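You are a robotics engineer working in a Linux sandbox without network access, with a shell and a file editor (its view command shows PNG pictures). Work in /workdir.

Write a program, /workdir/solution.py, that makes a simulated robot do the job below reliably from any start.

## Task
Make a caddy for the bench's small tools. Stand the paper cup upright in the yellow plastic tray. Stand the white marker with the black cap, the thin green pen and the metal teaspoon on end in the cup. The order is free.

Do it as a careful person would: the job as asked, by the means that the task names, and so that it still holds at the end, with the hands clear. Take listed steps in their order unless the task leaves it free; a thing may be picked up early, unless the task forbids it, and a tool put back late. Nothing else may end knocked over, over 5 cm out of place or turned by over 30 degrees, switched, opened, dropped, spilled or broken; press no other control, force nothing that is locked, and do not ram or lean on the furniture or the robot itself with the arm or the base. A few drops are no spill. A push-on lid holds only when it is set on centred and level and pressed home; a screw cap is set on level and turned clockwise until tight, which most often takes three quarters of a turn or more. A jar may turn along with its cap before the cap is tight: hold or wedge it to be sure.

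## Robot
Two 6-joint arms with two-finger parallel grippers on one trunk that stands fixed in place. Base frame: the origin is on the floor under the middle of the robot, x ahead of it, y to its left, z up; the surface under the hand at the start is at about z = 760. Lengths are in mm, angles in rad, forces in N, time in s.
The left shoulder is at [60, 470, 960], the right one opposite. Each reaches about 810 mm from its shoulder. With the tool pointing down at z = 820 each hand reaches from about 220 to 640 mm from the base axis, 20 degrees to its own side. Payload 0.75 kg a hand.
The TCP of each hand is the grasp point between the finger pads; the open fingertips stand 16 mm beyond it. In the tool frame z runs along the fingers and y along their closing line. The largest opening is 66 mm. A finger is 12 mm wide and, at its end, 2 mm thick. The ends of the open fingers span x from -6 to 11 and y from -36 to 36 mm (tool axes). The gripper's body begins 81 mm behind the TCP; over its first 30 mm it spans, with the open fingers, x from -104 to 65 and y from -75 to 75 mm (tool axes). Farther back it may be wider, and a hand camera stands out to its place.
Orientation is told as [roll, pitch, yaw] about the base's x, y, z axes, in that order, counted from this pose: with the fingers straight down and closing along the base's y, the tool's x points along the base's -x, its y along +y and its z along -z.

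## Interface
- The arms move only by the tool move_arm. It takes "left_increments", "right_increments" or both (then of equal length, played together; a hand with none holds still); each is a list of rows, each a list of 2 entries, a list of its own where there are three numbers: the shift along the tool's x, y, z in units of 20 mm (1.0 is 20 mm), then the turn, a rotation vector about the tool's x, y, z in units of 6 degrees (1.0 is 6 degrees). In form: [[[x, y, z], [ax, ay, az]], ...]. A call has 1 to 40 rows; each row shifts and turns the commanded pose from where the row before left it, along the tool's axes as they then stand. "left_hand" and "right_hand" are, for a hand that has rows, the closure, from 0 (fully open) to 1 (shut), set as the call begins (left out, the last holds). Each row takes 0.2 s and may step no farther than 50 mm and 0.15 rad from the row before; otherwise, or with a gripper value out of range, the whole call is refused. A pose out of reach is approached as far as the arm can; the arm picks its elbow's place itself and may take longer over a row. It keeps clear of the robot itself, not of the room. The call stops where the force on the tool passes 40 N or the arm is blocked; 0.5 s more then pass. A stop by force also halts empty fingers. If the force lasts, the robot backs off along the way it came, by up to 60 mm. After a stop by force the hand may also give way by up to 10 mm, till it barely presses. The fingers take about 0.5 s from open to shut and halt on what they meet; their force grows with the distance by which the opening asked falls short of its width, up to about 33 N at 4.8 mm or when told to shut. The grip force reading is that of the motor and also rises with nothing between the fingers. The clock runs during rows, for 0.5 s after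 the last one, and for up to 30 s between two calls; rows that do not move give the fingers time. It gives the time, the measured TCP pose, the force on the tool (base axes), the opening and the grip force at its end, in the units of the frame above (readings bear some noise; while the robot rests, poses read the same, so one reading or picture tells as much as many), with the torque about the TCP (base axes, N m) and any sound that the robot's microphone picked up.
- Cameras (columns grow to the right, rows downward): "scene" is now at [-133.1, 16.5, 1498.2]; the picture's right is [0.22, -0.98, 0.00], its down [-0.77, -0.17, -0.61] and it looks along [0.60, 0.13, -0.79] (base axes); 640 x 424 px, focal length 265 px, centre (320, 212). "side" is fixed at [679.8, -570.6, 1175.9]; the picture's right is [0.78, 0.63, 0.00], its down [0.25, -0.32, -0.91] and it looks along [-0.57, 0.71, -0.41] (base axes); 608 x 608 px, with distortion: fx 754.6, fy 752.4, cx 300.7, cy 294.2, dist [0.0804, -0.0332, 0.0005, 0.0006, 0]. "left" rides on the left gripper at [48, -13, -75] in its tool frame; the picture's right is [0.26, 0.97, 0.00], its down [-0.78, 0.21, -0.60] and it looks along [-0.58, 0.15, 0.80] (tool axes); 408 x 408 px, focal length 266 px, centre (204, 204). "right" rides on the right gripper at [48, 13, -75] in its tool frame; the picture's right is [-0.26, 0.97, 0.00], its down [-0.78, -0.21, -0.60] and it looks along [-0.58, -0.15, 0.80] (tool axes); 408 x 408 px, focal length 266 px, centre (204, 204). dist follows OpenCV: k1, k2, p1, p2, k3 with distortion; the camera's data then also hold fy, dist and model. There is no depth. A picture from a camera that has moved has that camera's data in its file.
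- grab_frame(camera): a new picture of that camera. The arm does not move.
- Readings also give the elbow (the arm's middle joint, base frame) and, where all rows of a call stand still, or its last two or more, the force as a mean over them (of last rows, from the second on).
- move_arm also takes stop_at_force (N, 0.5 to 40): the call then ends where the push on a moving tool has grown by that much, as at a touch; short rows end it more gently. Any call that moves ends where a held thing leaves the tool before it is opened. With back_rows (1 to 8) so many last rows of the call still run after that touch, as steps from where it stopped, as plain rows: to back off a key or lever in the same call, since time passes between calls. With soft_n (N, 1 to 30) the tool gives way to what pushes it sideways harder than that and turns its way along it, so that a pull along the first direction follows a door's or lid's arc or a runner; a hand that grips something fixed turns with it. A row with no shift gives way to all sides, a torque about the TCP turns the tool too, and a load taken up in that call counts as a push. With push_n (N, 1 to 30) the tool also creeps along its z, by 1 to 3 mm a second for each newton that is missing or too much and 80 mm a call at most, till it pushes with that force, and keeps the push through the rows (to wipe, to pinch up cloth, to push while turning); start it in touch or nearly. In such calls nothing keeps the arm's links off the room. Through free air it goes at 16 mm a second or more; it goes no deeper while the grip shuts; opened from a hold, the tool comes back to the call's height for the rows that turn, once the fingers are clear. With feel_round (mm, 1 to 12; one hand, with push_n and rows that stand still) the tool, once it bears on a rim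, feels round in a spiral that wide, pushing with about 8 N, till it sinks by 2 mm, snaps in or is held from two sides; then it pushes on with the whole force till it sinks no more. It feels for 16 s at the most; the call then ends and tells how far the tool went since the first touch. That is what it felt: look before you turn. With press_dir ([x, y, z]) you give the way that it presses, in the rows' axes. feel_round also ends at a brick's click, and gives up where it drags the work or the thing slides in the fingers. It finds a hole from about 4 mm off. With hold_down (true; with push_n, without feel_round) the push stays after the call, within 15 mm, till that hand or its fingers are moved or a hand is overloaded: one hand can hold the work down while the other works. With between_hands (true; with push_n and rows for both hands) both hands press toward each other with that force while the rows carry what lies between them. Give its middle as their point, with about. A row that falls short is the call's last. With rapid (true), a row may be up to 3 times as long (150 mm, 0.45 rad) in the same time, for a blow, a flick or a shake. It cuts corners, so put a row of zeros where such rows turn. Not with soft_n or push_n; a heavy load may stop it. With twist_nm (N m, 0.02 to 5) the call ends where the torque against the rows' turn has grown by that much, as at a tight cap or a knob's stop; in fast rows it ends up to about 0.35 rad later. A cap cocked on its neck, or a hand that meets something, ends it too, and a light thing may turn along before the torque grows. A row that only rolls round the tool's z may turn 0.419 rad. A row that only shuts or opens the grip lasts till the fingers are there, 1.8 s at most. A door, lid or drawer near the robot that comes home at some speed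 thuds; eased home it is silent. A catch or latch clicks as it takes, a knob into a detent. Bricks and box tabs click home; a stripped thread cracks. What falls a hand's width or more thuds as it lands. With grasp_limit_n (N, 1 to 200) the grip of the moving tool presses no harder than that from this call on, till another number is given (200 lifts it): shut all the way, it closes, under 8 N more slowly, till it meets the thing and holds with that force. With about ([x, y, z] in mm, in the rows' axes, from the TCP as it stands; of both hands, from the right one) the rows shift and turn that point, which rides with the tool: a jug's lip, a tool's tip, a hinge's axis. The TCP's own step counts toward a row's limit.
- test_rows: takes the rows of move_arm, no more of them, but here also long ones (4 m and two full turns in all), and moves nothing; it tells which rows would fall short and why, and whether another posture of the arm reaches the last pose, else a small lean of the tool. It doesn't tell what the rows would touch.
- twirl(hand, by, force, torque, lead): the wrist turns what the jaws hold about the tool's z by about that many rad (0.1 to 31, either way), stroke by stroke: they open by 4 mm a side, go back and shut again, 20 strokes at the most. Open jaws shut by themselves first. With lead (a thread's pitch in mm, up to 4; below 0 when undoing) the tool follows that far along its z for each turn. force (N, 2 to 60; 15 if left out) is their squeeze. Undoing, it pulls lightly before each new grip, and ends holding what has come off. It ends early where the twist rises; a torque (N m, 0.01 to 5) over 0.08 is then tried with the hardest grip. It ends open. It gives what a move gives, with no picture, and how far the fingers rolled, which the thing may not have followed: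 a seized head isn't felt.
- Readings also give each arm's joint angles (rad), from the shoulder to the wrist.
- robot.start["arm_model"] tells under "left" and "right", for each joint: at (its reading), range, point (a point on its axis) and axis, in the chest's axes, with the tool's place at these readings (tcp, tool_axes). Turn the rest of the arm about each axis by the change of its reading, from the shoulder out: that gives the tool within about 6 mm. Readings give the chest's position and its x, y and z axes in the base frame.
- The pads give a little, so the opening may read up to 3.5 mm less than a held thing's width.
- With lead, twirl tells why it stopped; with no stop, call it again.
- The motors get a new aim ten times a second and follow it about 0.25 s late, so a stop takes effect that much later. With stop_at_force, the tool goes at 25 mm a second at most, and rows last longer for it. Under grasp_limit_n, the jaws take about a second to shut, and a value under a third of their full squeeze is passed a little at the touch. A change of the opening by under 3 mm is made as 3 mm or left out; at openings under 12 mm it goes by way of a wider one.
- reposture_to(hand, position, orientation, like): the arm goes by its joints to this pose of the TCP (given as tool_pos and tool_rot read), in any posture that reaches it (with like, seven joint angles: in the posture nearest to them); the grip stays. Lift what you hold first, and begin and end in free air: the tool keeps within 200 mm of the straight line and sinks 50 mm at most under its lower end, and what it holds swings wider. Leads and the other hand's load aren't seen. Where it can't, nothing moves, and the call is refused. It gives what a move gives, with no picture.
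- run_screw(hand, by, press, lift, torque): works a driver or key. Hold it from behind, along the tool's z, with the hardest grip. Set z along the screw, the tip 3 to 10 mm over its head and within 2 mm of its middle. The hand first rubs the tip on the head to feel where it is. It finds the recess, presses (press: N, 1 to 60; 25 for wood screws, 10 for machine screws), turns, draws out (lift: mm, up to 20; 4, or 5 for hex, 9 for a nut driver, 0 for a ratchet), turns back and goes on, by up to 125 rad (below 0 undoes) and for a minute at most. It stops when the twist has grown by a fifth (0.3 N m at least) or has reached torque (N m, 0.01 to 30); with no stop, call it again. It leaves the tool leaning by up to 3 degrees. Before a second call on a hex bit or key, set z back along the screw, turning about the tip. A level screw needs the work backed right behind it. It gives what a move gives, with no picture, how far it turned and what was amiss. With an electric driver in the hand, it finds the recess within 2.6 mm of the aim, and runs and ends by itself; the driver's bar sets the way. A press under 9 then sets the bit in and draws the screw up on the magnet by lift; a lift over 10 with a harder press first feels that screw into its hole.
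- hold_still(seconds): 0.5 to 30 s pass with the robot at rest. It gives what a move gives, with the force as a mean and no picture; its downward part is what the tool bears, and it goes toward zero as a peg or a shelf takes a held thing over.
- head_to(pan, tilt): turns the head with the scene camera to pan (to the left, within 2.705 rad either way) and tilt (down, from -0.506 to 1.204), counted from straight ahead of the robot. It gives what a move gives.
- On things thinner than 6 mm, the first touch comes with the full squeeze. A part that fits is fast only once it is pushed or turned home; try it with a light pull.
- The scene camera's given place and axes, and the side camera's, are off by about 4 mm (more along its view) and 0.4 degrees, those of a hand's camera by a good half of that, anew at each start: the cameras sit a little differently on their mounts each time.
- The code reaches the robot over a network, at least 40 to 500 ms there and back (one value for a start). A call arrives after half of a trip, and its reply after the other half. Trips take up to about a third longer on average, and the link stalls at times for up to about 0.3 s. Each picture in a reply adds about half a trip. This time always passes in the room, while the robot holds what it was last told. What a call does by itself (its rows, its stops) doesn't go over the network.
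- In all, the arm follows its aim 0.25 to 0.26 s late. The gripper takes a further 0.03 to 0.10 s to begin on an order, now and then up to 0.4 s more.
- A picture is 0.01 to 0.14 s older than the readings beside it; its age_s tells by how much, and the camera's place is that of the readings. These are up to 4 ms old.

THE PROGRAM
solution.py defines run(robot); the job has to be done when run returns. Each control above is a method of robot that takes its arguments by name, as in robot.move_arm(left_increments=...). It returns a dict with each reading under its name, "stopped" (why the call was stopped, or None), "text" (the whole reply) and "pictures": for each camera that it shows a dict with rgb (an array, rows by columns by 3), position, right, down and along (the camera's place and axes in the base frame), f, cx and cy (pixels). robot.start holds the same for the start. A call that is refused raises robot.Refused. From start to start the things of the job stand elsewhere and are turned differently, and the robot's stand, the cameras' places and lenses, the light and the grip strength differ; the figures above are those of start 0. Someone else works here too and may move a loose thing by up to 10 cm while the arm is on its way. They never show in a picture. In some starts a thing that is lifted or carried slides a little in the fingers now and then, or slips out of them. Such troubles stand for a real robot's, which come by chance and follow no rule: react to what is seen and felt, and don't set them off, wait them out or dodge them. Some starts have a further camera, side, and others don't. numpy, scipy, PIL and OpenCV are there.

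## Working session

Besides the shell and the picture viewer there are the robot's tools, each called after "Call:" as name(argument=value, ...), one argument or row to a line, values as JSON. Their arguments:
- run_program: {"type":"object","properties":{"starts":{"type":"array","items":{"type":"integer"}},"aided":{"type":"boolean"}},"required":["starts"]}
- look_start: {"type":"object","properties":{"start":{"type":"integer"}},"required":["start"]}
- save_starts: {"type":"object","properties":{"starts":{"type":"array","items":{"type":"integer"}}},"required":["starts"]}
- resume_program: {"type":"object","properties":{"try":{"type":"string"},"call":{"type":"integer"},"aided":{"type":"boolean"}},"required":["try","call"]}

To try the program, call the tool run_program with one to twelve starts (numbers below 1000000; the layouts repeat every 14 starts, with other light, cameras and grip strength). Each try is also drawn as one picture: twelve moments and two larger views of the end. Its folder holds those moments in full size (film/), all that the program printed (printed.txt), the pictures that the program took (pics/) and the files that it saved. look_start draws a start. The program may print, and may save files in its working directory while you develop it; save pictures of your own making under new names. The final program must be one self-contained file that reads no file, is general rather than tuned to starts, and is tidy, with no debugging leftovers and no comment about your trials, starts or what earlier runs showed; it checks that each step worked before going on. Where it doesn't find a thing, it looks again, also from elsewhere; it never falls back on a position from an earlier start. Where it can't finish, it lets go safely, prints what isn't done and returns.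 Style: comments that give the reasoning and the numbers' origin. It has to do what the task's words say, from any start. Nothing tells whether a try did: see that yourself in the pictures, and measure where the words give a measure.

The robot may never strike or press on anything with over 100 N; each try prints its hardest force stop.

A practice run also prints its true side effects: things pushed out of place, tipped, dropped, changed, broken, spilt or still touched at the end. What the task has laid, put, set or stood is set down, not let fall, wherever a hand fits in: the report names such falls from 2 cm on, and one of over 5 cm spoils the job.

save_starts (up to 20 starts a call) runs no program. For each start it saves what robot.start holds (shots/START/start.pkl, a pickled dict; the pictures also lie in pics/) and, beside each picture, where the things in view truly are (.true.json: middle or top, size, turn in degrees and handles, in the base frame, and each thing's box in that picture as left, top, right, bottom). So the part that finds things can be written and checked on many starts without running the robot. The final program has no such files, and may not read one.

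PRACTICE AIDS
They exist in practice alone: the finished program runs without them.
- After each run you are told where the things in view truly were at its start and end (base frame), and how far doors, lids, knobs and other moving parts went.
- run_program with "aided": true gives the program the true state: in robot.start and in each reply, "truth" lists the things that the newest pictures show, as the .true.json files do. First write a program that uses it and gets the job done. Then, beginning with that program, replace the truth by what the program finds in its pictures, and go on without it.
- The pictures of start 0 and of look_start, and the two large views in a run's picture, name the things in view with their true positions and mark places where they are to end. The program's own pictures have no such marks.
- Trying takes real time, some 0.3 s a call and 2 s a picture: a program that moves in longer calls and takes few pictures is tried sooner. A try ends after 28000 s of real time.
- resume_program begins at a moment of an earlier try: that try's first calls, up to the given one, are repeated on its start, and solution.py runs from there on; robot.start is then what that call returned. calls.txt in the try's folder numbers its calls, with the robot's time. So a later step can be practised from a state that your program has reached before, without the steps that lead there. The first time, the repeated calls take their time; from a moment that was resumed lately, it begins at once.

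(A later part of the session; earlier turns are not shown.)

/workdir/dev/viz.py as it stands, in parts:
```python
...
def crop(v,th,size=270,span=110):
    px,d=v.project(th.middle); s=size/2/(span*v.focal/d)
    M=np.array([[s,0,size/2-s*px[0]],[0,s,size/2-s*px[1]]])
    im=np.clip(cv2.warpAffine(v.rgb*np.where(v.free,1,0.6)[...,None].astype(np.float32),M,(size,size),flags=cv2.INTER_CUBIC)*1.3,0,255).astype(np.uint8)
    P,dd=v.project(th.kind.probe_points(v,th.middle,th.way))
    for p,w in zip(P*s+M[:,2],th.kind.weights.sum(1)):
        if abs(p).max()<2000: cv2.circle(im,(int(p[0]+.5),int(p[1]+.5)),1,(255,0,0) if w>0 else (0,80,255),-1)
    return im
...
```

```bash
cd /workdir; sed -n 1,33p solution.py; sed -n 1390,1917p solution.py
```

```text
"""Make a caddy: stand the paper cup in the yellow tray, and the spoon, marker and pen in the cup.

1. The head finds the things roughly. Each hand camera then sees them from unlike postures,
   which tells how far its arm truly is from where it is read.
2. The cup is wider than the fingers open, so it is pinched by its wall and set in the tray.
3. Each rod (the spoon, the marker, the pen) is taken near one end, turned upright, lowered
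   past the others to the cup's floor, and let go there. One that lies too awkwardly for that
   is first moved to a better place on the bench.

A thing is looked at again just before it is taken, the grip is checked on the way, and three
pictures of the cup confirm each step. A step that fails is backed out of and begun again.

Lengths are in mm and angles in rad. A pose is a place (pos) and a matrix whose columns are the
axes (rot), in the base frame unless said otherwise. Most functions take whole arrays of poses.
"""

import contextlib
import copy
import functools
import itertools

import cv2
import numpy as np
from scipy import ndimage
from scipy.spatial import ConvexHull
from scipy.spatial.transform import Rotation

UP = np.array([0.0, 0.0, 1.0])
DOWNWARD = np.diag([-1.0, 1.0, -1.0])  # the tool's axes at zero roll, pitch and yaw
FULL_OPENING = 66.0
BOTH = np.array([-1, 1])




def landmarks(thing):
    """The points that a picture of a thing has to show."""
    if thing.kind is CUP:
        return np.vstack([thing.at(CUP_HEIGHT / 2) + 50 * heading(np.arange(8) * np.pi / 4),
                          thing.middle])
    if thing.kind is TRAY:
        x, y, z = grid(BOTH * TRAY_HALF[0], BOTH * TRAY_HALF[1], [TRAY_HEIGHT / 2])
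        return thing.middle + np.c_[x, y, z] @ turn(2, bearing(thing.way)).T
    return thing.at(np.linspace(-80, 80, 5))


class Job:
    def __init__(self, robot):
        self.robot = robot
        self.arms = [Arm(robot, side) for side in ("left", "right")]
        self.calibrated = []  # the arms that may be used
        self.world = World(self.arms)
        self.things = self.world.things
        self.missing = set()  # the kinds of thing that are not where they were last known to be
        self.done = set()  # those that were seen to be where they belong
        self.views = []  # the latest pictures of the bench
        self.cup_views = []  # and of the cup in the tray
        self.bare_view = None  # the head's view with the arms parked
        self.head_seat = np.zeros(3), np.eye(3)  # the head camera's error, in its own axes
        self.working = None  # the arm that is out of its parking place
        self.clear = None  # its last posture in free air
        self.grasps = []  # the plans that were tried, the latest last
        self.load = None  # what it holds, in tool axes
        self.unchecked = None  # a rod that has left the hand over the cup, until it is looked for

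    # -- moving and looking

    def view(self, arm=None):
        """A picture from an arm's camera, or else from the head."""
        camera = arm.side if arm else "scene"
        view = View(self.robot.grab_frame(camera=camera)["pictures"][camera], self.arms, arm)
        if not arm:
            shift, swing = self.head_seat
            view.place, view.axes = view.place + view.axes @ shift, view.axes @ swing
        return view

    def park(self):
        if self.working:
            self.go(self.working, self.working.parked)
            self.working = self.clear = None

    def go(self, arm, q):
        """Take an arm to a posture; one arm is out at a time, so they cannot meet."""
        if self.working is not arm:
            self.park()
        self.working, self.clear = arm, None
        arm.follow_route(lambda: self.world.route(arm, q, self.load))
        self.clear = q

    def look_from(self, arm, q):
        self.go(arm, q)
        if arm.opening < FULL_OPENING - 4:
            arm.grip(FULL_OPENING)
        return self.view(arm)

    def look(self, arm, points, distances=(190, 230, 280), tilts=(0, 10, 20, 32), near=None,
             apart=(), skip=()):
        """A picture of the points from above, taken near a posture or apart from other views."""
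        q, cost = vantages(self.world, arm, points, distances, tilts, skip)
        places = arm.camera_pose(q)[0]
        cost += (norm(places - points.mean(0)) / 40
                 + travel(q, arm.joints if near is None else near))
        for view in apart:
            cost += 0.2 * np.maximum(120 - norm((places - view.place)[:, :2]), 0)
        q = free_vantage(self.world, arm, q, cost)
        if q is None:
            raise Trouble(f"the {arm.side} hand cannot look at {np.round(points.mean(0))}")
        return self.look_from(arm, q)

    # -- getting to know the bench

    def get_bearings(self):
        for arm in self.arms:
            arm.resync()
            arm.follow_route(arm.way_to_park)
        self.bare_view = head = self.overview()
        self.world.eye = head.place
        place, axes = head.place, head.axes
        for _ in range(2):
            self.views += [view for arm in self.arms for view in self.survey(arm)]
            head.place, head.axes = place, axes
            self.calibrated = calibrate(self.arms, head, self.views, list(self.things.values()))
            self.head_seat = (head.place - place) @ axes, axes.T @ head.axes
            self.take_stock(self.views)
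            if self.calibrated:
                return
        raise Trouble("the hand cameras see too little to tell where the hands truly are")

    def overview(self):
        """Find the things roughly with the head, turning it if the tray is not in view."""
        pan, tilt = self.robot.start["head pan, tilt"]
        for turned in (0, 0.6, -0.6):
            if turned:
                self.robot.head_to(pan=pan + turned, tilt=tilt)
            view = self.view()
            tray = find_resting(TRAY, [view], 550 * heading(pan + turned), 480)[0]
            if tray.score > 0.4 * TRAY.least:
                self.things[TRAY] = tray
                self.take_stock([view])
                return view
        raise Trouble("the yellow tray is nowhere to be seen")

    def take_stock(self, views):
        """Note each thing that the views show well enough to have a closer look.

        One that is moved between the views fits badly everywhere; then what is known stands.
        """
        for kind in (CUP, PEN, MARKER, SPOON):
            found = self.best_fit(kind, views, self.things[TRAY].middle, 420)
            if found.score > 0.8 * max(kind.least, self.things.get(kind, found).score):
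                self.things[kind] = found
        self.world.haunts = [*self.things[TRAY].marks(),
                             *(thing.middle for thing in self.things.values())]

    def best_fit(self, kind, views, middle, half):
        """A thing's likeliest place in a square, but for those that are another rod's."""
        others = [self.things[rod] for rod in set(RODS) & set(self.things) - self.missing - {kind}
                  if kind in RODS and (rod in self.done or self.things[rod].score > rod.least)]
        for thing in find_resting(kind, views, middle, half, 6):
            taken = any(np.median(rod.distance(thing.balls()[0])) < 4 for rod in others)
            if thing.middle[0] > STAND_FRONT and not taken:
                return thing
        return Thing(kind, middle, UP)

    def survey(self, arm):
        """Pictures of the things from postures as unlike as can be, for the calibration."""
        options = []
        for thing in self.things.values():
            q, cost = vantages(self.world, arm, thing.middle[None], [270, 340], [0, 15, 30], (CUP,))
            q = q[cost < 5][::3]
            # Until the calibration is done, a hand may be 30 mm from where it is read.
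            lowest = finger_places(*arm.forward(q), FULL_OPENING)[..., 2].min(-1)
            options.append(q[(lowest > BENCH + CUP_HEIGHT + 45)
                             & (self.world.hand_gap(arm, q, FULL_OPENING) > 45)])
        chosen = []
        for q in itertools.islice(itertools.cycle([q for q in options if len(q)]), SURVEY_VIEWS):
            unlike = [norm((q - other) * [2, 2, 2, 1, 1.5, 0.4]) for other in chosen]
            chosen.append(q[np.min(unlike or [-travel(q, arm.joints)], 0).argmax()])
        views = []
        while chosen:
            q = chosen.pop(travel(np.array(chosen), arm.joints).argmin())
            with contextlib.suppress(Trouble):  # the other pictures will do
                views.append(self.look_from(arm, q))
        return views

    # -- keeping track of the things

    def note(self, thing):
        """Adopt a thing's new pose. What stands in the cup goes along with it."""
        if thing.kind is CUP:
            for kind in self.done - {CUP}:
                self.things[kind].middle += thing.middle - self.things[CUP].middle
        self.things[thing.kind] = thing
        self.missing.discard(thing.kind)

    def lose(self, kind):
        self.missing.add(kind)
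        self.done.discard(kind if kind in RODS else CUP)
        return Trouble(f"the {kind.name} is not where it was expected")

    def locate(self, kind, arm, guess, near=None):
        """Look at a resting thing closely, following it if it has been moved."""
        # From straight above, the cup's white rim is lost against its wall and the bench. Over
        # the tray the fingers stay higher than the cup, which may have been moved there unseen.
        how = {CUP: {"tilts": (22, 32)}, TRAY: {"distances": (240, 280)}}.get(kind, {})
        look = functools.partial(self.look, arm, skip=(kind,), **how)
        for _ in range(3):
            self.views = [look(landmarks(guess), near=near)]
            seen = self.best_fit(kind, self.views, guess.middle, 140)
            if seen.score < 0.5 * kind.least:
                raise self.lose(kind)
            if norm((seen.middle - guess.middle)[:2]) < 25:
                break
            guess = seen
        # One view cannot tell heights: a weak fit may be other things' edges on the bench, or a
        # rod that has fallen or been pushed onto something.
        if kind in self.missing or seen.score < 1.15 * kind.least:
            self.views.append(look(landmarks(seen), apart=self.views))
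            seen.score = refit(seen, self.views).score
            if kind in RODS:
                propped = find_propped(seen, self.views)
                seen.score = max(seen.score, propped.score)
                if propped.at(BOTH * kind.length / 2)[:, 2].max() > BENCH + kind.height + 8:
                    seen = propped
        # Away from where the things have been, a weak fit is more likely to be something else.
        far = beyond(seen.middle, self.world.haunts) > 200
        if seen.score < (1.1 if far else 0.85) * kind.least:
            raise self.lose(kind)
        self.note(seen)
        self.world.haunts.append(seen.middle.copy())

    def search(self, kind):
        """Look for a thing where the head suggests, and then all round where it was lost."""
        last = at_height(self.things.get(kind, self.things[TRAY]).middle, BENCH)
        self.park()
        hint = self.best_fit(kind, [self.view()], (last + self.things[TRAY].middle) / 2, 450)
        spots = level_grid(last, 450, 150, BENCH).reshape(-1, 3)
        spots = spots[np.argsort(norm(spots - last))]
        spots = spots[(spots[:, 0] > STAND_FRONT + 30) & (self.world.roof(spots) < BENCH + 80)]
        for spot in [hint.middle] * int(hint.score > 0.7 * kind.least) + list(spots):
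            for arm in sorted(self.calibrated, key=lambda arm: norm(arm.shoulder - spot)):
                try:
                    patch = spot + 70 * heading(np.arange(6) * np.pi / 3)
                    view = self.look(arm, patch, (280, 330), skip=(CUP,))
                except Trouble:
                    continue
                guess = self.best_fit(kind, [view], spot, 180)
                if guess.score > 0.6 * kind.least:
                    with contextlib.suppress(Trouble):
                        return self.locate(kind, arm, guess)
                break
        raise NotFound(f"the {kind.name} cannot be found")

    def find(self, *kinds):
        for kind in kinds:
            if kind in self.missing or kind not in self.things:
                self.search(kind)

    def confirm(self, kind, view):
        """Make sure that nobody has moved a thing while the hand was on its way.

        A rod of which only a part is seen may seem to have shifted along itself.
        """
        known = self.things[kind]
        seen = refit(known, [view])
        along, off = known.along_and_off(seen.middle)
        if seen.score < 0.75 * kind.least or off > 8 or abs(along) > 16:
            raise Trouble(f"the {kind.name} has been moved")

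    def confirm_tray(self, view):
        """What the head sees of the tray, past the cup in the hand, has to be yellow."""
        tray = self.things[TRAY]
        middles, radii = self.load.moved(*self.working.pose).balls()
        view = view.without(middles, radii + 8)
        inside = frame(-9, 10, YELLOW, 1)[:, :3] @ turn(2, bearing(tray.way)).T
        if (view.read(tray.middle + inside, YELLOW) < 0.3).mean() > 0.12:
            raise self.lose(TRAY)

    def confirm_cup(self, view):
        """The arm may hide the cup from the head; it has been moved if it shows elsewhere."""
        known = self.things[CUP]
        seen = self.best_fit(CUP, [view], known.middle, 130)
        if (norm(seen.middle - known.middle) > 14
                and seen.score > max(0.5 * CUP.least, refit(known, [view]).score)):
            raise self.lose(CUP)

    # -- the cup in the tray

    def cup_in_tray(self):
        tray = self.things[TRAY]
        local = (self.things[CUP].middle - tray.middle) @ turn(2, bearing(tray.way))
        return all(abs(local[:2]) < TRAY_HALF - CUP_FOOT + 2)

    def inspect_cup(self, arm):
        """Look at the cup from three sides; it has to stand upright in the tray."""
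        cup = self.things[CUP]
        self.note(Thing(CUP, at_height(cup.middle, BENCH + TRAY_FLOOR + CUP.height), UP))
        rim = self.things[CUP].at(CUP_HEIGHT / 2 + 10) + 58 * heading(np.arange(8) * np.pi / 4)
        views = []
        for _ in range(3):
            views.append(self.look(arm, rim, (190, 230), (20, 28, 36), apart=views, skip=(CUP,)))
        self.judge_cup(views)

    def judge_cup(self, views):
        self.cup_views = views
        cup = refit(self.things[CUP], views, 8)
        if cup.score < 0.7 * CUP.least:
            raise self.lose(CUP)
        self.note(cup)
        tray = refit(self.things[TRAY], [view.without(*cup.balls()) for view in views])
        if tray.score < 0.7 * TRAY.least:
            raise self.lose(TRAY)
        self.note(tray)
        if not self.cup_in_tray():
            raise self.lose(CUP)
        self.done.add(CUP)

    def inspect_rod(self):
        """Take the last pictures of the cup again: the rod has to be what is new in them."""
        befores, views = self.cup_views[::-1], []
        for before in befores:
            arm = before.owner
            self.go(arm, before.motors + arm.offsets)
            if arm.joints[2] > STRAIGHT_ELBOW:
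                arm.settle(self.clear, within=2.5)
            if arm.opening < FULL_OPENING - 4:
                arm.grip(FULL_OPENING)
            views.append(self.view(arm))
        kind, self.unchecked = self.unchecked, None
        self.judge_cup(views)
        rod = find_in_cup(self.things[kind], self.things[CUP], views, befores)
        if rod.score < IN_CUP:
            raise Trouble(f"the {kind.name} is not seen in the cup")
        self.note(rod)
        self.done.add(kind)

    # -- taking and letting go

    def plan(self, kind, arms):
        """The best way for one of these arms to take a thing; a repeated grasp costs extra."""
        if kind is CUP:
            plans = [plan for arm in arms for plan in cup_plans(self.world, arm)]
        else:
            slots = cup_slots(self.world, kind)
            plans = [plan for arm in arms
                     for plan in rod_plans(self.world, arm, self.things[kind], self.views, slots)]
        for plan, tried in itertools.product(plans, self.grasps):
            plan.cost += 2 * (plan.arm is tried.arm and travel(plan.q, tried.q) < 0.3)
        plans = [plan for plan in plans if np.isfinite(plan.cost)]
        if not plans:
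            self.lose(kind)  # it may lie otherwise than it seemed
            raise Trouble(f"there is no way to take the {kind.name} to its place")
        return min(plans, key=lambda plan: (not plan.direct, plan.cost))

    def reach_for(self, kind):
        """Bring a hand just over a thing. That hand's own camera has measured it and its goal."""
        plan = self.plan(kind, self.calibrated)
        arm = plan.arm
        if kind is CUP:
            self.locate(TRAY, arm, self.things[TRAY])
        elif plan.direct and self.cup_views[0].owner is not arm:
            self.inspect_cup(arm)
        self.locate(kind, arm, self.things[kind], plan.q)
        plan = self.plan(kind, [arm])
        self.grasps.append(plan)
        pos, rot = arm.forward(plan.q)
        self.go(arm, arm.solve(pos - plan.way_in, rot))
        arm.grip(plan.opening)
        self.confirm(kind, self.view(arm))
        # The last look is from where the fingertips are about to pass the thing's top.
        height = PINCH_DEPTH + 8 if kind is CUP else 2 * kind.height + 3
        near = pos - unit(plan.way_in) * height
        arm.slide(near, rot, step=8)
        arm.settle(arm.solve(near, rot))
        self.confirm(kind, self.view(arm))
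        return arm, pos, rot

    def dropped(self):
        """Fingers that are shut on nothing read 0; on the cup's wall they read 2 mm or more."""
        return self.load is not None and self.working.opening < 1

    def check_grip(self):
        if self.dropped():
            raise Trouble(f"the {self.load.kind.name} is not in the hand")

    def let_go(self, arm, opening):
        """Open the hand. What has fallen from it, or has gone into the cup, must be looked for."""
        thing = self.load.moved(*arm.pose)
        self.note(thing)
        if thing.kind in RODS and norm((thing.middle - self.things[CUP].middle)[:2]) < CUP_RIM + 20:
            self.unchecked = thing.kind
        if self.dropped() or self.unchecked is thing.kind:
            self.lose(thing.kind)
        self.load = None
        arm.grip(opening)

    def put_down(self, q):
        """Let go of what the hand holds in this posture, coming from above as when it was taken."""
        arm, plan = self.working, self.grasps[-1]
        pos, rot = arm.forward(q)
        self.go(arm, arm.solve(pos - plan.way_in, rot))
        with contextlib.suppress(Trouble):  # a stop means that it has come to rest early
            arm.slide(pos + 3 * UP, rot, step=6)
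        self.let_go(arm, plan.opening)
        arm.slide(pos - plan.way_in, rot)

    def back_off(self):
        """After trouble: get the hand into free air, and put back what it still holds."""
        arm = self.working
        if self.dropped():
            self.let_go(arm, self.grasps[-1].opening)
        if self.clear is not None:
            arm.slide(*arm.forward(self.clear), step=8)
        if self.load:
            self.put_down(self.grasps[-1].q)
        if self.unchecked:
            self.inspect_rod()

    # -- the cup

    def move_cup(self):
        self.find(TRAY, CUP)
        if self.cup_in_tray():
            return self.inspect_cup(self.views[0].owner)
        arm, pos, rot = self.reach_for(CUP)
        arm.slide(pos, rot, step=6)
        arm.settle(self.grasps[-1].q)
        self.load = self.things[CUP].seen_from(*arm.pose)
        arm.grip(0, force=PINCH_FORCE)
        self.check_grip()
        down, cost = cup_settings(self.world, arm, arm.joints, self.load)
        goal, goal_rot = arm.forward(down[cost.argmin()])
        self.clear = None
        arm.slide(pos + UP * CUP_LIFT, rot, step=8)
        arm.slide(goal + UP * (CUP_LIFT - TRAY_FLOOR), goal_rot)
        self.clear = arm.joints
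        self.check_grip()
        self.confirm_tray(self.view())
        arm.slide(goal + UP * 6, goal_rot, step=8)
        arm.slide(goal, goal_rot, step=3)
        self.let_go(arm, 20)
        arm.slide(goal + UP * (PINCH_DEPTH + 30), goal_rot, step=8)
        self.inspect_cup(arm)

    # -- the rods

    def touch_bench(self, arm, pos, rot):
        """Lower the fingertips until they stall and the force rises, then take the push off.

        Fingers that close while they press on the bench stick to it and jerk the hand. Past the
        bench's edge there is nothing to touch, and the rod is reached all the same.
        """
        arm.slide(pos + 5 * UP, rot, step=4, learn=False)
        stalled, friction = 0.0, arm.upward_force
        while stalled < 6 and (stalled < 2 or arm.upward_force < friction + 4):
            height = arm.pose[0][2]
            if height < pos[2] - 6:
                return
            arm.nudge(-1.5 * UP)
            sunk = height - arm.pose[0][2]
            stalled = max(stalled + 1.5 - sunk, 0) if sunk < 1.2 else 0.0
            friction = friction if stalled else arm.upward_force
        arm.nudge((stalled + 1.5) * UP)

    def pick_rod(self, kind):
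        arm, pos, rot = self.reach_for(kind)
        if finger_places(pos, rot, self.grasps[-1].opening)[:, 2].min() < BENCH + 3:
            self.touch_bench(arm, pos, rot)
        else:
            arm.slide(pos, rot, step=6)
            arm.settle(self.grasps[-1].q)
        now, now_rot = arm.pose
        # The closing fingers bring the rod into the plane midway between them.
        self.load = self.things[kind].seen_from(at_height(now, pos[2]), now_rot)
        self.load.middle[1], self.load.way = 0, unit(self.load.way * [1, 0, 1])
        arm.grip(0, force=200)
        self.check_grip()
        arm.slide(now + UP * HOVER, rot, step=8)
        self.check_grip()
        return arm

    def aim_rod(self, arm):
        """Bring the held rod over a slot as it now sits in the fingers; gives the posture in it."""
        befores = [self.view(), self.bare_view]
        slots = cup_slots(self.world, self.load.kind)
        for tolerance in (8, 12, 12, 12):  # the head tells the foot's place within about 7 mm
            _, above, inside = rod_setting(self.world, arm, arm.joints, self.load, slots)
            if above is None:
                break
            self.go(arm, above)
            arm.settle(above, foot_of(self.load)[0], 2.5)
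            self.check_grip()
            view = self.view()
            self.confirm_cup(view)
            seen = find_held(self.load, *arm.pose, view, befores)
            if seen.score < 0.2 or norm(foot_of(seen)[0] - foot_of(self.load)[0]) < tolerance:
                return inside
            self.load = seen
        raise Trouble(f"the {self.load.kind.name} is held so that it cannot be stood in the cup")

    def relay(self, arm):
        """Lay the held rod down for the arm that is nearest to the cup to take it anew."""
        taker = min(self.calibrated, key=lambda arm: norm(arm.shoulder - self.things[CUP].middle))
        self.put_down(rod_laying(self.world, arm, self.grasps[-1].q, self.load,
                                 self.views + [self.bare_view], taker))

    def stand_rod(self, kind):
        self.find(kind)
        arm = self.pick_rod(kind)
        if not self.grasps[-1].direct:
            return self.relay(arm)
        arm.slide(*arm.forward(self.aim_rod(arm)), step=7)
        self.let_go(arm, arm.opening + RELEASE_GAP)
        pos, rot = arm.pose
        arm.slide(pos - 25 * rot[:, 2] + 15 * UP, rot, step=8)
        arm.slide(pos - 30 * rot[:, 2] + 50 * UP, rot)
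        self.inspect_rod()

    # -- all of it

    def recover(self):
        """Back off, which may itself be stopped on its way and then starts from there."""
        for _ in range(3):
            try:
                return self.back_off()
            except Trouble as trouble:
                print(trouble)

    def work(self):
        """Always take up the first step that is not done, as the cup may have to be set again."""
        attempts = dict.fromkeys((CUP, *RODS), ATTEMPTS)
        while self.load is None:
            waiting = [kind for kind in (RODS if CUP in self.done else [CUP])
                       if kind not in self.done and attempts[kind] > 0]
            if not waiting:
                return
            kind = waiting[0]
            attempts[kind] -= 1
            try:
                if kind is CUP:
                    self.move_cup()
                else:
                    self.stand_rod(kind)
            except Exception as trouble:  # whatever it is, what the hand holds has to be set down
                print(trouble)
                if isinstance(trouble, NotFound):
                    attempts[kind] = 0
                self.recover()


def run(robot):
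    job = Job(robot)
    try:
        job.get_bearings()
        job.work()
        job.park()
    except Trouble as trouble:
        print(trouble)
    for kind in (CUP, *RODS):
        if kind not in job.done:
            print(f"Not done: the {kind.name} was not seen in its place.")
```

```bash
cd /workdir; sed -n 830,942p solution.py; sed -n 1235,1300p solution.py; cat dev/harness.py
```

```text
        return flat.kind.score(views, x[:, :3], unit(x[:, 3:])) - ramp(lowest, BENCH, BENCH - 30)

    best, value = climb(score, seeds[score(seeds).argmax()], [2, 2, 3, 0.03, 0.03, 0.05], 12)
    return Thing(flat.kind, best[:3], unit(best[3:]), value)


def change_map(view, before, point):
    """How much each pixel differs from an earlier view of that camera: 0 to 1.

    A hand comes back to within some mm only. The views are matched at the point's height, and
    what is nearer or farther is allowed to have shifted by a pixel.
    """
    corners = level_grid(point, 50, 100, point[2]).reshape(-1, 3)
    warp = cv2.getPerspectiveTransform(*(np.float32(v.project(corners)[0]) for v in (before, view)))
    old, free = (cv2.warpPerspective(image, warp, view.free.shape[::-1])
                 for image in (before.tones, np.float32(before.free)))
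    free = (ndimage.minimum_filter(free, 3) > 0.99) & view.free
    new = view.tones - np.median((view.tones - old)[free], 0)  # the exposure may have changed
    box = np.ones((3, 3) if view.owner else (1, 1))
    change = np.maximum(new - cv2.dilate(old, box), cv2.erode(old, box) - new).max(2)
    return np.where(free, np.tanh(np.maximum(change, 0) / 0.15), np.nan)


def standing_out(view, change, axes, half, aside=0.0):
    """How much more has changed at points on rods' axes than beside them; NaN where unseen."""
    across = unit(np.cross(axes[:, -1:] - axes[:, :1], view.place - axes))
    offsets = np.array([-0.4 * half, 0.4 * half, -half - 5, half + 5])[:, None] + aside
    pixels = np.moveaxis(view.project(axes + offsets[..., None] * across)[0], -1, 0)
    values = ndimage.map_coordinates(change, pixels[::-1], order=1, cval=np.nan)
    # The rod's shadow may lie on one of its sides, so the quieter side counts most.
    return values[:2].mean(0) - 0.7 * np.fmin(*values[2:]) - 0.3 * np.fmax(*values[2:])


def find_held(load, pos, rot, view, befores):
    """A held rod's pose (tool axes), from where the head's view differs from earlier ones.

    Between flat fingers it can swing about their closing line. It cannot slide far, as it is
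    held near its end.
    """
    change = np.fmin.reduce([change_map(view, before, pos) for before in befores])
    foot, way = foot_of(load)
    reach = (foot - FINGERTIP) @ way
    pivot = foot - reach * way
    along = np.linspace(25, reach - 3, 14)
    half = load.radius(load.along_and_off(pivot + along[:, None] * way)[0])

    def score(x):
        """x: the swing, and how far the head sees the hand beside where it is read."""
        ways = apply(turn(1, x[:, :1]), way)
        axes = pos + (pivot + along[:, None] * ways) @ rot.T
        seen = np.nan_to_num(standing_out(view, change, axes, half, x[:, 1:]), nan=0.1)
        # It takes clear evidence to say that a rod has swung far, and none swings into the hand.
        return (np.average(seen, 1, half) - 0.1 * ramp(abs(x[:, 0]), 0, 0.4)
                - (ways[:, 0, 2] < -0.1) - (x[:, 1] / 20) ** 2)

    seeds = np.stack(grid(np.radians(np.arange(-75, 76, 1.5)), [-4, -2, 0, 2, 4]), 1)
    (swing, _), value = climb(score, seeds[score(seeds).argmax()], [0.02, 1.5])
    swung = load.moved(pivot - turn(1, swing) @ pivot, turn(1, swing))
    return Thing(load.kind, swung.middle, swung.way, value)


def find_in_cup(rod, cup, views, befores):
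    """A rod that was let go over the cup, as it stands out in what is new in the views."""
    changes = [change_map(*pair, cup.at(30)) for pair in zip(views, befores)]
    kind, upward = rod.kind, np.copysign(1, rod.way[2])
    along = np.linspace(25, kind.length - 4, 18)
    station = (along - kind.length / 2) * upward
    half, paint = rod.radius(station), np.full(len(along), GREY)
    for (first, last), feature in PAINT[kind]:
        paint[(first < station) & (station < last)] = feature

    def pose(x):
        """From the x and y of its foot and of where it passes the rim."""
        level = np.pad(x.reshape(-1, 2, 2), ((0, 0), (0, 0), (0, 1)))
        feet = cup.at(CUP_FLOOR - CUP_HEIGHT / 2) + level[:, 0]
        return feet, unit(cup.at(CUP_HEIGHT / 2) + level[:, 1] - feet)

    def score(x, outline=0.4):
        feet, ups = pose(x)
        axes = feet[:, None] + along[:, None] * ups[:, None]
        total = length = 0
        for view, change in zip(views, changes):
            across = np.cross(ups[:, None], unit(view.place - axes))
            # A rod that it has pushed is new too, but lacks its paint; its shadow lacks an outline.
            new = standing_out(view, change, axes, half)
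            new = np.where(paint == GREY, new, new / 2 + view.read(axes, paint) - 0.5)
            edges = view.read(axes + np.multiply.outer(BOTH, unit(across) * half[:, None]), EDGE)
            seen = (1 - outline) * new + outline * (edges.min(0) + edges.mean(0) - 1)
            # Each view counts by the length that the rod has in it.
            share = np.isfinite(seen) * cup.shows(axes, view.place) * norm(across)
            total, length = total + (share * np.nan_to_num(seen)).sum(1), length + share.sum(1)
        in_wall = np.maximum(norm(x.reshape(-1, 2, 2)) + kind.radii[1] - [CUP_FOOT, CUP_RIM] - 2, 0)
        return total / (length + 3) - 0.03 * in_wall.sum(1)

    feet, tops = np.arange(-21, 22, 7.0), np.arange(-42, 43, 3.0)
    seeds = np.stack(grid(feet, feet, tops, tops), -1)
    seeds = seeds[(norm(seeds[:, :2]) < 25) & (norm(seeds[:, 2:]) < 43)]
    best, _ = max((climb(score, seed, [4, 4, 1.5, 1.5]) for seed in
                   seeds[np.argsort(-score(seeds))[:40:4]]), key=lambda fit: fit[1])
    (foot,), (up,) = pose(best)
    # Outlines tell less about whether it is there than about where: the cup has its own.
    return Thing(kind, foot + up * kind.length / 2, up * upward, score(best[None], 0.2)[0])


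# ---------------------------------------------------------------------------- calibration
# The hands lie some degrees from where they are read, as if each joint's zero were off. The
# arms' offsets, the cameras' seats and the things' places are fitted together, so that each
# thing appears in each picture where it should.

# How far off each may be. An arm: its joints (rad), its camera's place (mm) and turn (rad).
ARM_SPREAD = np.r_[np.radians([1, 0.7, 0.7, 3, 2, 3]), [2.5] * 3, [np.radians(0.25)] * 3]
HEAD_SPREAD = np.r_[[5.0] * 3, [np.radians(0.4)] * 3]
THING_SPREAD = np.array([30, 30, 0.2])


def cup_slots(world, kind):
    """Ways for a rod to go into the cup past those in it, picked from many random ones.

    Gives for each where the foot ends, the way to the foot, the shift from there up to free air,
    and a cost.
    """
    cup = world.things[CUP]
    mouth = cup.at(CUP_HEIGHT / 2)
    draws = np.random.default_rng(0).uniform(-1, 1, (9000, 3, 3)) * [1, 1, 0]
    foot, lean, door = np.moveaxis(draws[(norm(draws) < 1).all(1)], 1, 0)
    feet = cup.at(CUP_FLOOR + FOOT_GAP - CUP_HEIGHT / 2) + foot * CUP_FOOT * 0.6
    # A cap's edge or a clip would catch on the rim, so the shaft passes that with 12 mm to spare.
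    ways = unit(feet - mouth - lean * (CUP_RIM - 12 - kind.radii[1]))
    entries = mouth + door * CUP_RIM / 2 - feet
    entries *= (CUP_HEIGHT + 45) / entries[:, 2:]  # the other rods stand 35 mm over the rim
    middles, radii = Thing(kind, np.zeros(3), UP).balls()
    points = feet[:, None] - ways[:, None] * (kind.length / 2 - middles[:, 2:])
    path = points + np.linspace(0, 1, 10)[:, None, None, None] * entries[:, None]
    # Shafts may brush and push each other aside. But a foot that lands on the rim or on a rod's
    # top tips the cup, and 6 degrees of unseen swing put it 13 mm off: twice that is kept free.
    cost = (tightness(world.gap(path, radii, (kind,)).min(0), -8, 9)
            + 0.5 * tightness(world.gap(path[5:9, :, -3:], radii[-3:], (kind,)).min(0), 0, 26))
    # Let go, a rod leans on toward the rim; the shorter that way, the softer it comes to rest.
    cost += 3 * (1 - norm(lean))
    best = cheapest(cost, 60)
    return feet[best], ways[best], entries[best], cost[best]


def hidden(arm, q, points, eye):
    """Which of each posture's points the arm hides from the eye."""
    middles, radii = arm_balls(arm, q)
    along = unit(points - eye) @ inverse(middles - eye)
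    off_squared = norm(middles - eye)[:, None] ** 2 - along ** 2
    return ((off_squared < radii ** 2) & (along < norm(points - eye)[..., None])).any(-1)


def rod_setting(world, arm, q, load, slots):
    """The best way to stand a held rod in a slot: its cost, and the postures above and in it."""
    feet, ways, entries, costs = slots
    foot, way = foot_of(load)
    slot, twist = grid(np.arange(len(feet)), np.arange(24) * np.pi / 12)
    across = unit(np.cross(ways[slot], heading(twist)))
    rot = axes_of(ways[slot], across) @ axes_of(way, np.array([0, 1.0, 0])).T
    pos = feet[slot] - apply(rot, foot)
    share = np.linspace(0, 1, 4)[:, None, None]
    line = arm.solve(pos + share * entries[slot], rot)
    cost = (costs[slot] + strain(arm, line).max(0) + travel(line[-1], q) + travel(line[0], line[-1])
            + 3 * np.arccos(-rot[:, 2, 2]))
    # Over the cup, the head has to see the rod past the hand, and from the side of its swing.
    side_on = abs((unit(world.eye - pos - entries[slot]) * rot[:, :, 1]).sum(1))
    cost += 50 * np.maximum(0.5 - side_on, 0)
    best = cheapest(cost, 500)
    shaft = (feet + entries)[slot[best], None] - ways[slot[best], None] * [[5], [30], [55], [80]]
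    cost[best] += 15 * hidden(arm, line[-1, best], shaft, world.eye).mean(1)
    cost[np.setdiff1d(np.arange(len(cost)), best)] = np.inf
    best = cheapest(cost, 40)
    opening = 2 * max(load.kind.radii[:2]) + RELEASE_GAP
    cost = cost[best] + 0.5 * tightness(
        world.hand_gap(arm, line[:2, best], opening, (load.kind,)).min(0, initial=99), 0, 10)
    if not np.isfinite(cost).any():
        return np.inf, None, None
    return cost.min(), line[-1, best[cost.argmin()]], line[0, best[cost.argmin()]]




# ======================================================================== dev harness
import pickle, time, traceback
EV = []
def _things(t):
    t = t['things'] if isinstance(t, dict) else t or []
    return {x['name']: x for x in t if 'centre' in x and x['name'] in ('paper cup', 'marker pen', 'pen', 'teaspoon', 'tray for opened packs')}
class Rec:
    Refused = None
    def __init__(s, r): s.r, s.start, s.Refused, s.n = r, r.start, r.Refused, 0
    def __getattr__(s, name):
        def call(**k):
            out = getattr(s.r, name)(**k); s.n += 1
            EV.append(dict(type=name, n=s.n, args={a: (len(b) if a.endswith('increments') else b) for a, b in k.items()},
                           r={a: b for a, b in out.items() if a not in ('pictures', 'truth', 'text')}, text=out.get('text') if out.get('stopped') or 'sound' in (out.get('text') or '') else None, rows=k.get('left_increments') or k.get('right_increments'),
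                           truth=_things(out.get('truth')), pic=next(iter((out.get('pictures') or {}).values()), None)))
            return out
        return call
def _state(job):
    return dict(things={k.name: (t.middle.copy(), np.array(t.way), float(t.score)) for k, t in job.things.items()},
                cal={a.side: (a.offsets.copy(), a.mount) for a in job.arms}, done=[k.name for k in job.done], head=job.head_seat, load=job.load and (job.load.kind.name, job.load.middle.copy(), job.load.way.copy()))
def _wrap(name, f):
    def g(self, *a, **k):
        tag = name + ' ' + ' '.join(getattr(x, 'name', None) or getattr(x, 'side', '') for x in a if hasattr(x, 'name') or hasattr(x, 'side'))
        EV.append(dict(type='in', tag=tag, state=_state(self)))
        try: out = f(self, *a, **k)
        except Trouble as e:
            EV.append(dict(type='trouble', tag=tag, msg=str(e), state=_state(self))); raise
        EV.append(dict(type='out', tag=tag, state=_state(self), ret=dict(out.__dict__, arm=out.arm.side) if isinstance(out, Plan) else (out.middle.copy(), out.way.copy(), out.score) if isinstance(out, Thing) else out if isinstance(out, (bool, np.bool_, float, int)) or name == 'get_bearings' else None))
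        return out
    return g
NEG = False
if NEG:
    def inspect_again(self, kind):
        befores = self.cup_views[::-1]; views = []
        self.park()
        for before in befores:
            arm = before.owner; self.go(arm, before.motors + arm.offsets); arm.settle(self.clear, within=2.5); views.append(self.view(arm))
        self.judge_cup(views)
    Job.inspect_again = inspect_again
    _stand = Job.stand_rod
    def stand_rod(self, kind):
        self.inspect_again(kind); return _stand(self, kind)
    Job.stand_rod = stand_rod
#SCEN#
for _n, _f in list(vars(Job).items()):
    if callable(_f) and _n not in ('__init__', 'view', 'go', 'best_fit', 'look', 'look_from', 'park', 'dropped', 'lose', 'note', 'find', 'cup_in_tray'): setattr(Job, _n, _wrap(_n, _f))
_play = Arm.play
def _p(self, aims, **k):
    EV.append(dict(type='play', side=self.side, start=self.aim.copy(), aims=np.array(aims)))
    return _play(self, aims, **k)
Arm.play = _p
_run = run
def run(robot):
    t0 = time.process_time()
    try: _run(Rec(robot))
    except Exception: print(traceback.format_exc()[-(60 if 'Trouble' in traceback.format_exc()[-200:] else 700):])
    finally:
        pickle.dump(dict(start=robot.start, ev=EV), open('log.pkl', 'wb')); print('cpu', round(time.process_time() - t0))
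```

```bash
cd /workdir; ls runs/036_start28012/film; python - <<'E'
from PIL import Image, ImageDraw
import glob
r='runs/036_start28012/'
ims=[]
for n in ['200_scene','229_scene','233_scene','249_scene']:
    im=Image.open(r+'pics/'+n+'.png').convert('RGB').crop((190,140,330,300)).resize((490,560),Image.LANCZOS); ImageDraw.Draw(im).text((3,3),n,fill='red'); ims.append(im)
f=sorted(glob.glob(r+'film/*'))
print(f)
for p in f[8:9]:
    im=Image.open(p).convert('RGB'); print(im.size); im=im.crop((190,140,330,300)).resize((490,560),Image.LANCZOS); ImageDraw.Draw(im).text((3,3),p.split('/')[-1],fill='red'); ims.insert(3,im)
im=Image.open(r+'pics/240_left.png').convert('RGB').resize((490,490)); ims.append(im)
S=Image.new('RGB',(1470,1120))
for i,im in enumerate(ims): S.paste(im,(490*(i%3),560*(i//3)))
S.save('v/a.png')
E
cat dev/rp.py | head -40; cat dev/rpu.py | head -40; cat dev/ev.py
```

```text
00_0s.png
01_36s.png
02_64s.png
03_125s.png
04_158s.png
05_214s.png
06_268s.png
07_346s.png
08_404s.png
09_529s.png
10_618s.png
11_669s.png
['runs/036_start28012/film/00_0s.png', 'runs/036_start28012/film/01_36s.png', 'runs/036_start28012/film/02_64s.png', 'runs/036_start28012/film/03_125s.png', 'runs/036_start28012/film/04_158s.png', 'runs/036_start28012/film/05_214s.png', 'runs/036_start28012/film/06_268s.png', 'runs/036_start28012/film/07_346s.png', 'runs/036_start28012/film/08_404s.png', 'runs/036_start28012/film/09_529s.png', 'runs/036_start28012/film/10_618s.png', 'runs/036_start28012/film/11_669s.png']
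(640, 400)
"""replay helpers: rebuild Views from a recorded try"""
from viz import *
import ev as EVM
class Try:
    def __init__(s,r):
        s.D=EVM.load(r); s.rb=Rb(); s.rb.start=s.D['start']; s.A={k:Arm(s.rb,k) for k in('left','right')}; s.ev=s.D['ev']
        s.cal=[e for e in s.ev if 'state' in e][-1]['state']['cal']
        s.pics=[e['n'] for e in s.ev if e.get('pic')]
    def calibrated(s):
        for k,a in s.A.items(): a.offsets,a.mount=s.cal[k]
        return s
    def upto(s,n):
        s.truth={}; s.state=None
        for e in s.ev:
            if e.get('n',0)>n: break
            if 'state' in e: s.state=e['state']
            if 'n' in e:
                s.truth.update(e['truth']); s.last=e
                if 'left_tool_pos' in e['r']:
                    for a in s.A.values(): a.reading=e['r']
    def view(s,n):
        s.upto(n); e=s.last; v=View(e['pic'],list(s.A.values()),s.A.get(e['args']['camera']))
        h=[e for e in s.ev if 'state' in e][-1]['state'].get('head')
        if h and not v.owner: v.place,v.axes=v.place+v.axes@h[0],v.axes@h[1]
        return v
    def thing(s,kind):
        m,w,sc=s.state['things'][kind.name]; return Thing(kind,m,w,sc)
    def true(s,kind):
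        t=s.truth[NAME[kind]]; return Thing(kind,np.array(t['centre']),UP if kind is CUP else heading(np.radians(t['yaw']+90*(kind is TRAY))))
    def survey(s):
        out=[];on=0
        for e in s.ev:
            if e.get('tag','').startswith('survey'): on=e['type']=='in'
            if on and e.get('pic'): out.append(e['n'])
        return out
if __name__=='__main__':
    t=Try(sys.argv[1]).calibrated(); N=t.survey() if sys.argv[2]=='s' else [n for n in t.pics if int(sys.argv[2])<=n<=int(sys.argv[3])]
    ims=[]
    for n in N:
        v=t.view(n); im=np.clip(v.rgb*1.25,0,255).astype(np.uint8)
"""replay the survey of an unaided try from its saved pictures"""
from viz import *
import json, ev as EVM
from PIL import Image
def pic(p):
    d=json.load(open(p[:-4]+'.json')); d['rgb']=np.asarray(Image.open(p).convert('RGB')); return d
def setup(run,start):
    rb=Rb(); rb.start=start; job=Job(rb)
    for a in job.arms: a.read_joints=lambda a=a:a.parked
    P=sorted(glob.glob(run+'/pics/*.png'))[4:]
    return job,P
def mkview(job,p):
    cam=p[:-4].split('_')[-1]; return View(pic(p),job.arms,{a.side:a for a in job.arms}.get(cam))
def show(job): print('  ',*[f'{k.name[:6]} {t.middle[:2].round()} {t.score:.2f};' for k,t in job.things.items()])
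if __name__=='__main__':
    job,P=setup('/workdir/runs/031_start1408',EVM.load('032_1408')['start'])
    head=mkview(job,P[0]); pan=job.robot.start['head pan, tilt'][0]
    job.things[TRAY]=find_resting(TRAY,[head],550*heading(pan),480)[0]; job.take_stock([head]); show(job)
    print([(t.middle[:2].round(),round(t.score,2)) for t in find_resting(CUP,[head],job.things[TRAY].middle,420,6)])
    V=[mkview(job,p) for p in P[1:17]]
    print([a.side for a in calibrate(job.arms,head,V,list(job.things.values()))]); show(job)
    print([(t.middle[:2].round(),round(t.score,2)) for t in find_resting(CUP,V,job.things[TRAY].middle,420,6)])
    job.take_stock(V); show(job)
    for p in P[17:45]:
        v=mkview(job,p); print(p[-14:],[(t.middle[:2].round(),round(t.score,2)) for t in find_resting(CUP,[v],job.things[TRAY].middle,420,3)])
"""ev.py RUN [from] [to]: timeline of a recorded try"""
import sys,pickle,glob,numpy as np
np.set_printoptions(precision=0,suppress=True,linewidth=200)
TN={'yellow tray':'tray for opened packs','paper cup':'paper cup','marker':'marker pen','pen':'pen','teaspoon':'teaspoon'}
def path(r): return r if r.startswith('/') else sorted(glob.glob(f'/workdir/runs/{r}*' if '_' not in r else f'/workdir/runs/{r.split("_")[0]}_start{r.split("_")[1]}'))[0]
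def load(r): return pickle.load(open(path(r)+'/log.pkl','rb'))
def I(v): return '('+','.join(str(int(round(x))) for x in v)+')'
if __name__=='__main__':
    D=load(sys.argv[1]); lo=int(sys.argv[2]) if len(sys.argv)>2 else 0; hi=int(sys.argv[3]) if len(sys.argv)>3 else 9999
    last={}; est={}; n=0
    for e in D['ev']:
        if e['type']=='play': continue
        n=e.get('n',n); show=lo<=n<=hi
        if 'n' in e:
            ch=[]
            for k,t in e['truth'].items():
                v=np.r_[t['centre'],t['tilt']]
                if k not in last or abs(v-last[k]).max()>1.5:
                    if k in last: ch.append(f"{k[:6]}->{I(t['centre'])} y{t['yaw']:.0f} t{t['tilt']}")
                    last[k]=v
            if not show: continue
            if e['type']=='grab_frame':
                if ch or '-p' in sys.argv: print(n,'PIC',e['args']['camera'],*ch)
                continue
            s='left' if 'left_increments' in e['args'] or e['args'].get('hand')=='left' else 'right'; r=e['r']
            if '-v' in sys.argv or ch or e['text'] or s+'_hand' in e['args']: print(n,s[0],f"t{r['t']:.0f}",I(r[s+'_tool_pos']),f"op {r[s+'_opening']} F{r[s+'_finger_force']}",*ch,[l for l in (e['text'] or '').split('\n') if 'sound' in l or 'stop' in l] or '')
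        else:
            ch=[]
            for k,(m,w,sc) in e['state']['things'].items():
                if k not in est or abs(est[k]-m).max()>0.01:
                    est[k]=m; ch.append(f"{k[:6]} {I(m)} e{I(m-last[TN[k]][:3]) if TN[k] in last else ''} t{np.degrees(np.arcsin(min(1,abs(w[2])))):.0f} s{sc:.2f};")
            if not show: continue
            if e['type']=='trouble': print('   TROUBLE',e['tag'],e['msg'],*ch)
            elif e['type']=='in':
                if e['tag'].split()[0] in('stand_rod','move_cup') or ch: print('  >>',e['tag'],*ch)
            elif ch or e['ret'] is not None: print('  <<',e['tag'],*ch,f"cost {e['ret']['cost']:.1f} {e['ret']['arm']} op {e['ret']['opening']}" if isinstance(e['ret'],dict) else f"{I(e['ret'][0])} s{e['ret'][2]:.2f}" if isinstance(e['ret'],tuple) and len(e['ret'])==3 else e['ret'] if e['ret'] is not None else '')
```

View /workdir/v/a.png

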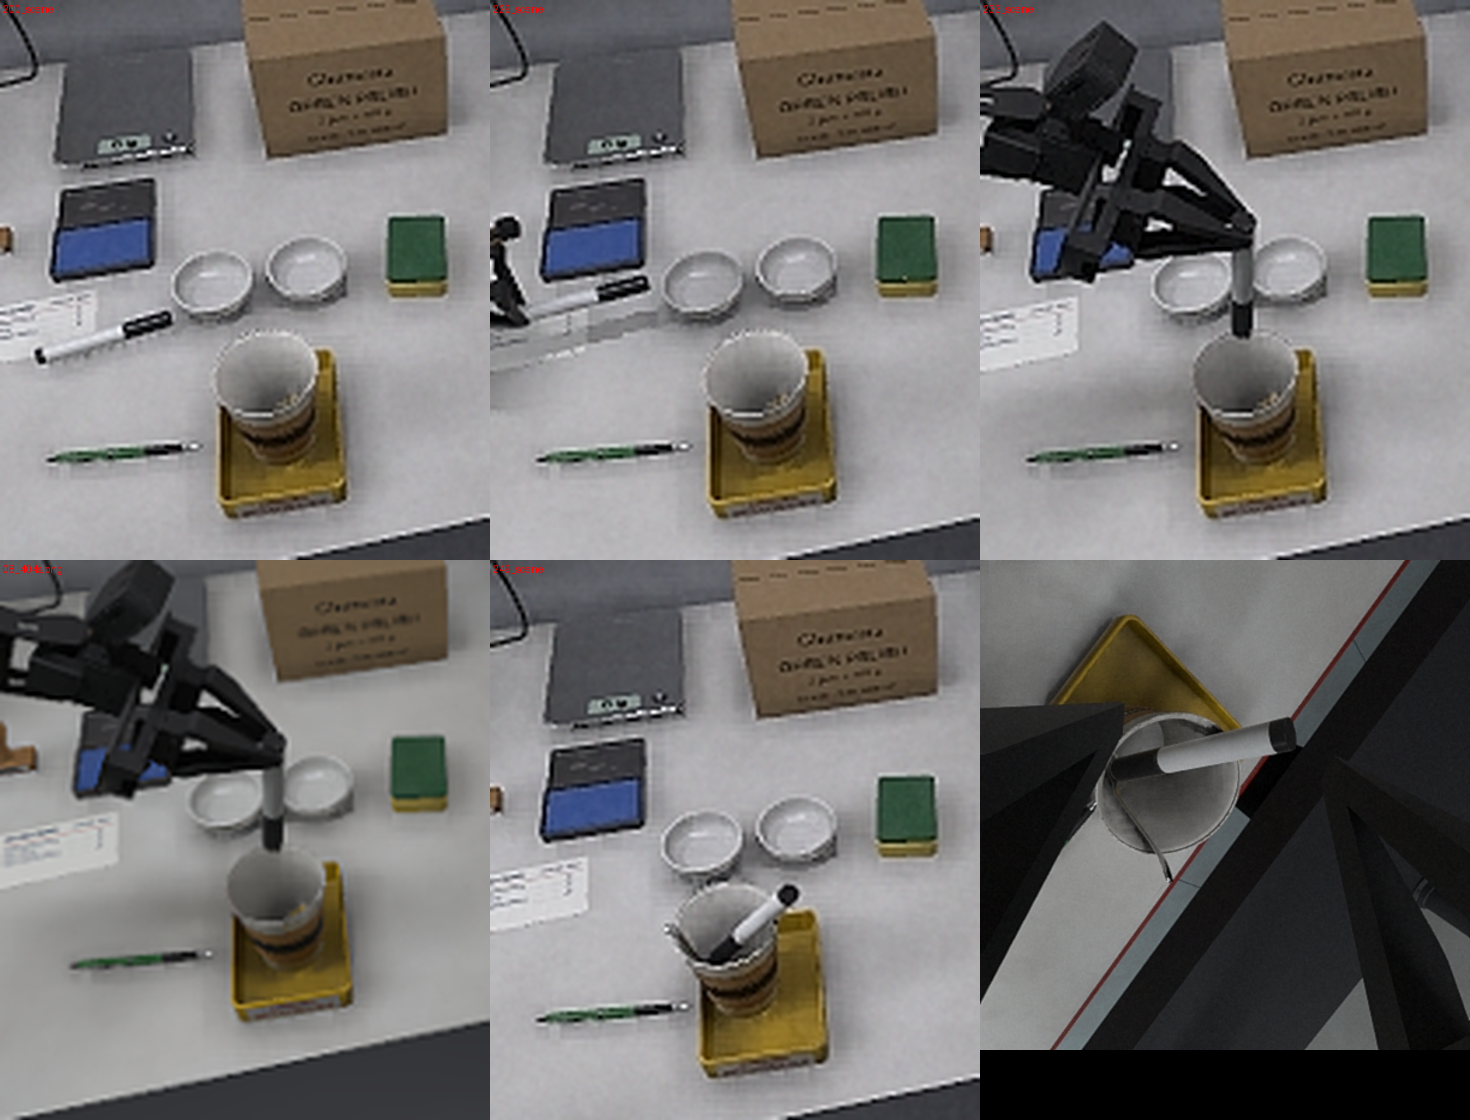

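```bash
cd /workdir; cp solution.py /tmp/final_v035.py; cat > solution.py <<'E'
def run(robot):
    print(robot.start.get("text", "")[:700])
    for cam in ("scene", "side", "left"):
        out = robot.grab_frame(camera=cam)
    t = out.get("truth")
    t = t["things"] if isinstance(t, dict) else t or []
    for x in t:
        if x["name"] in ("paper cup", "marker pen", "teaspoon", "tray for opened packs") and "centre" in x:
            print(x["name"], x["centre"], x.get("yaw"), x.get("tilt"))
E
```

```text
(no output)
```

Call:
resume_program(
  try="036_start28012",
  call=203,
  aided=true,
)

```text
start 28012: the program ran to its end; ended at 410 s after 3 calls; force stops 0; side effects: marker is still touched; marker does not stay where it was left; paper cup does not stay where it was left; picture: runs/037_start28012/film.png
truly, at the start (base frame, mm): paper cup middle [272.0, -92.0, 816.0], turned -89.0 degrees; tester tray top [329.0, 45.0, 764.0], turned -93.0 degrees; marker pen middle [428.0, 252.0, 769.0], turned -79.0 degrees; paper cup top [272.0, -92.0, 765.0], turned -89.0 degrees; pen middle [343.0, 191.0, 765.0], turned -97.0 degrees; teaspoon middle [325.0, -199.0, 767.0], turned 152.0 degrees; tray for opened packs middle [329.0, 45.0, 777.0], turned -93.0 degrees; sponge middle [520.0, -120.0, 776.0]; tasting dish middle [520.0, 100.0, 775.0], turned -90.0 degrees; tasting dish middle [520.0, 0.0, 775.0], turned -90.0 degrees; stock card middle [520.0, 290.0, 760.0], turned -87.0 degrees; microfibre cloth middle [529.0, -349.0, 773.0], its own corners [[539.0, -280.0, 763.0], [608.0, -376.0, 774.0], [535.0, -463.0, 778.0], [415.0, -302.0, 763.0]], 56% lying open; ink pad middle [650.0, 220.0, 768.0], turned -90.0 degrees
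truly, at the end (base frame, mm): paper cup middle [343.0, 69.0, 820.0], turned 32.0 degrees; tester tray top [331.0, 52.0, 764.0], turned -93.0 degrees; marker pen middle [342.0, 48.0, 861.0], turned 75.0 degrees; paper cup top [343.0, 70.0, 769.0], turned 32.0 degrees; pen middle [343.0, 191.0, 765.0], turned -97.0 degrees; teaspoon middle [343.0, 101.0, 837.0], turned -51.0 degrees; tray for opened packs middle [331.0, 52.0, 777.0], turned -93.0 degrees; tasting dish middle [520.0, 0.0, 775.0], turned -90.0 degrees; tasting dish middle [520.0, 100.0, 775.0], turned -90.0 degrees; sponge middle [520.0, -120.0, 776.0]; stock card middle [509.0, 289.0, 760.0], turned -87.0 degrees; ink pad middle [650.0, 220.0, 768.0], turned -90.0 degrees; microfibre cloth middle [529.0, -349.0, 773.0], its own corners [[539.0, -280.0, 763.0], [608.0, -376.0, 774.0], [535.0, -463.0, 778.0], [415.0, -302.0, 763.0]], 56% lying open; relish carton front flap middle [772.0, -85.0, 909.0], turned to -0.0 degrees (shut 0.0, open 150.0)
truly, parts that move: clear key slides from 0 (shut) to 3 (open) mm: -0 at the start, -0 to -0 on the way, -0 at the end; check scale tare button slides from 0 (shut) to 2 (open) mm: -0 at the start, -0 to -0 on the way, -0 at the end; print key slides from 0 (shut) to 3 (open) mm: -0 at the start, -0 to -0 on the way, -0 at the end; label printer hood turns from 0 (shut) to 100 (open) degrees: -0 at the start, -0 to -0 on the way, -0 at the end; relish carton front flap turns from 0 (shut) to 150 (open) degrees: -0 at the start, -0 to -0 on the way, -0 at the end
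t: 409.6
left_tool_pos: [327.4, 22.2, 903.6]
left_tool_rot: [-0.112, -1.085, -1.749]
left_contact_force: [-3.1, 0.0, 13.1]
left_moment: [0.19, -0.04, 0.0]
left_opening: 15.7
left_finger_force: 30.2
left_joint angles: [0.717, 0.51, 0.0, 1.777, 1.426, 0.962, -2.079]
left_elbow: [210.0, 340.2, 1193.0]
right_tool_pos: [179.6, -686.6, 1024.4]
right_tool_rot: [-0.031, 0.05, -0.511]
right_contact_force: [0.4, 0.3, -0.3]
right_moment: [0.0, 0.01, -0.04]
right_opening: 66.1
right_finger_force: 0.1
right_joint angles: [-1.025, -0.342, 0.0, 2.042, -0.052, 1.47, -0.508]
right_elbow: [37.2, -432.0, 1263.0]
left joints allow a turn about the tool's z of: [0.873, -5.061]
chest position: [-0.1, -0.1, 960.0]
paper cup [343.0, 69.0, 820.0] 32.0 0
marker pen [342.0, 48.0, 861.0] 75.0 118
teaspoon [343.0, 101.0, 837.0] -51.0 98
tray for opened packs [331.0, 52.0, 777.0] -93.0 0
```

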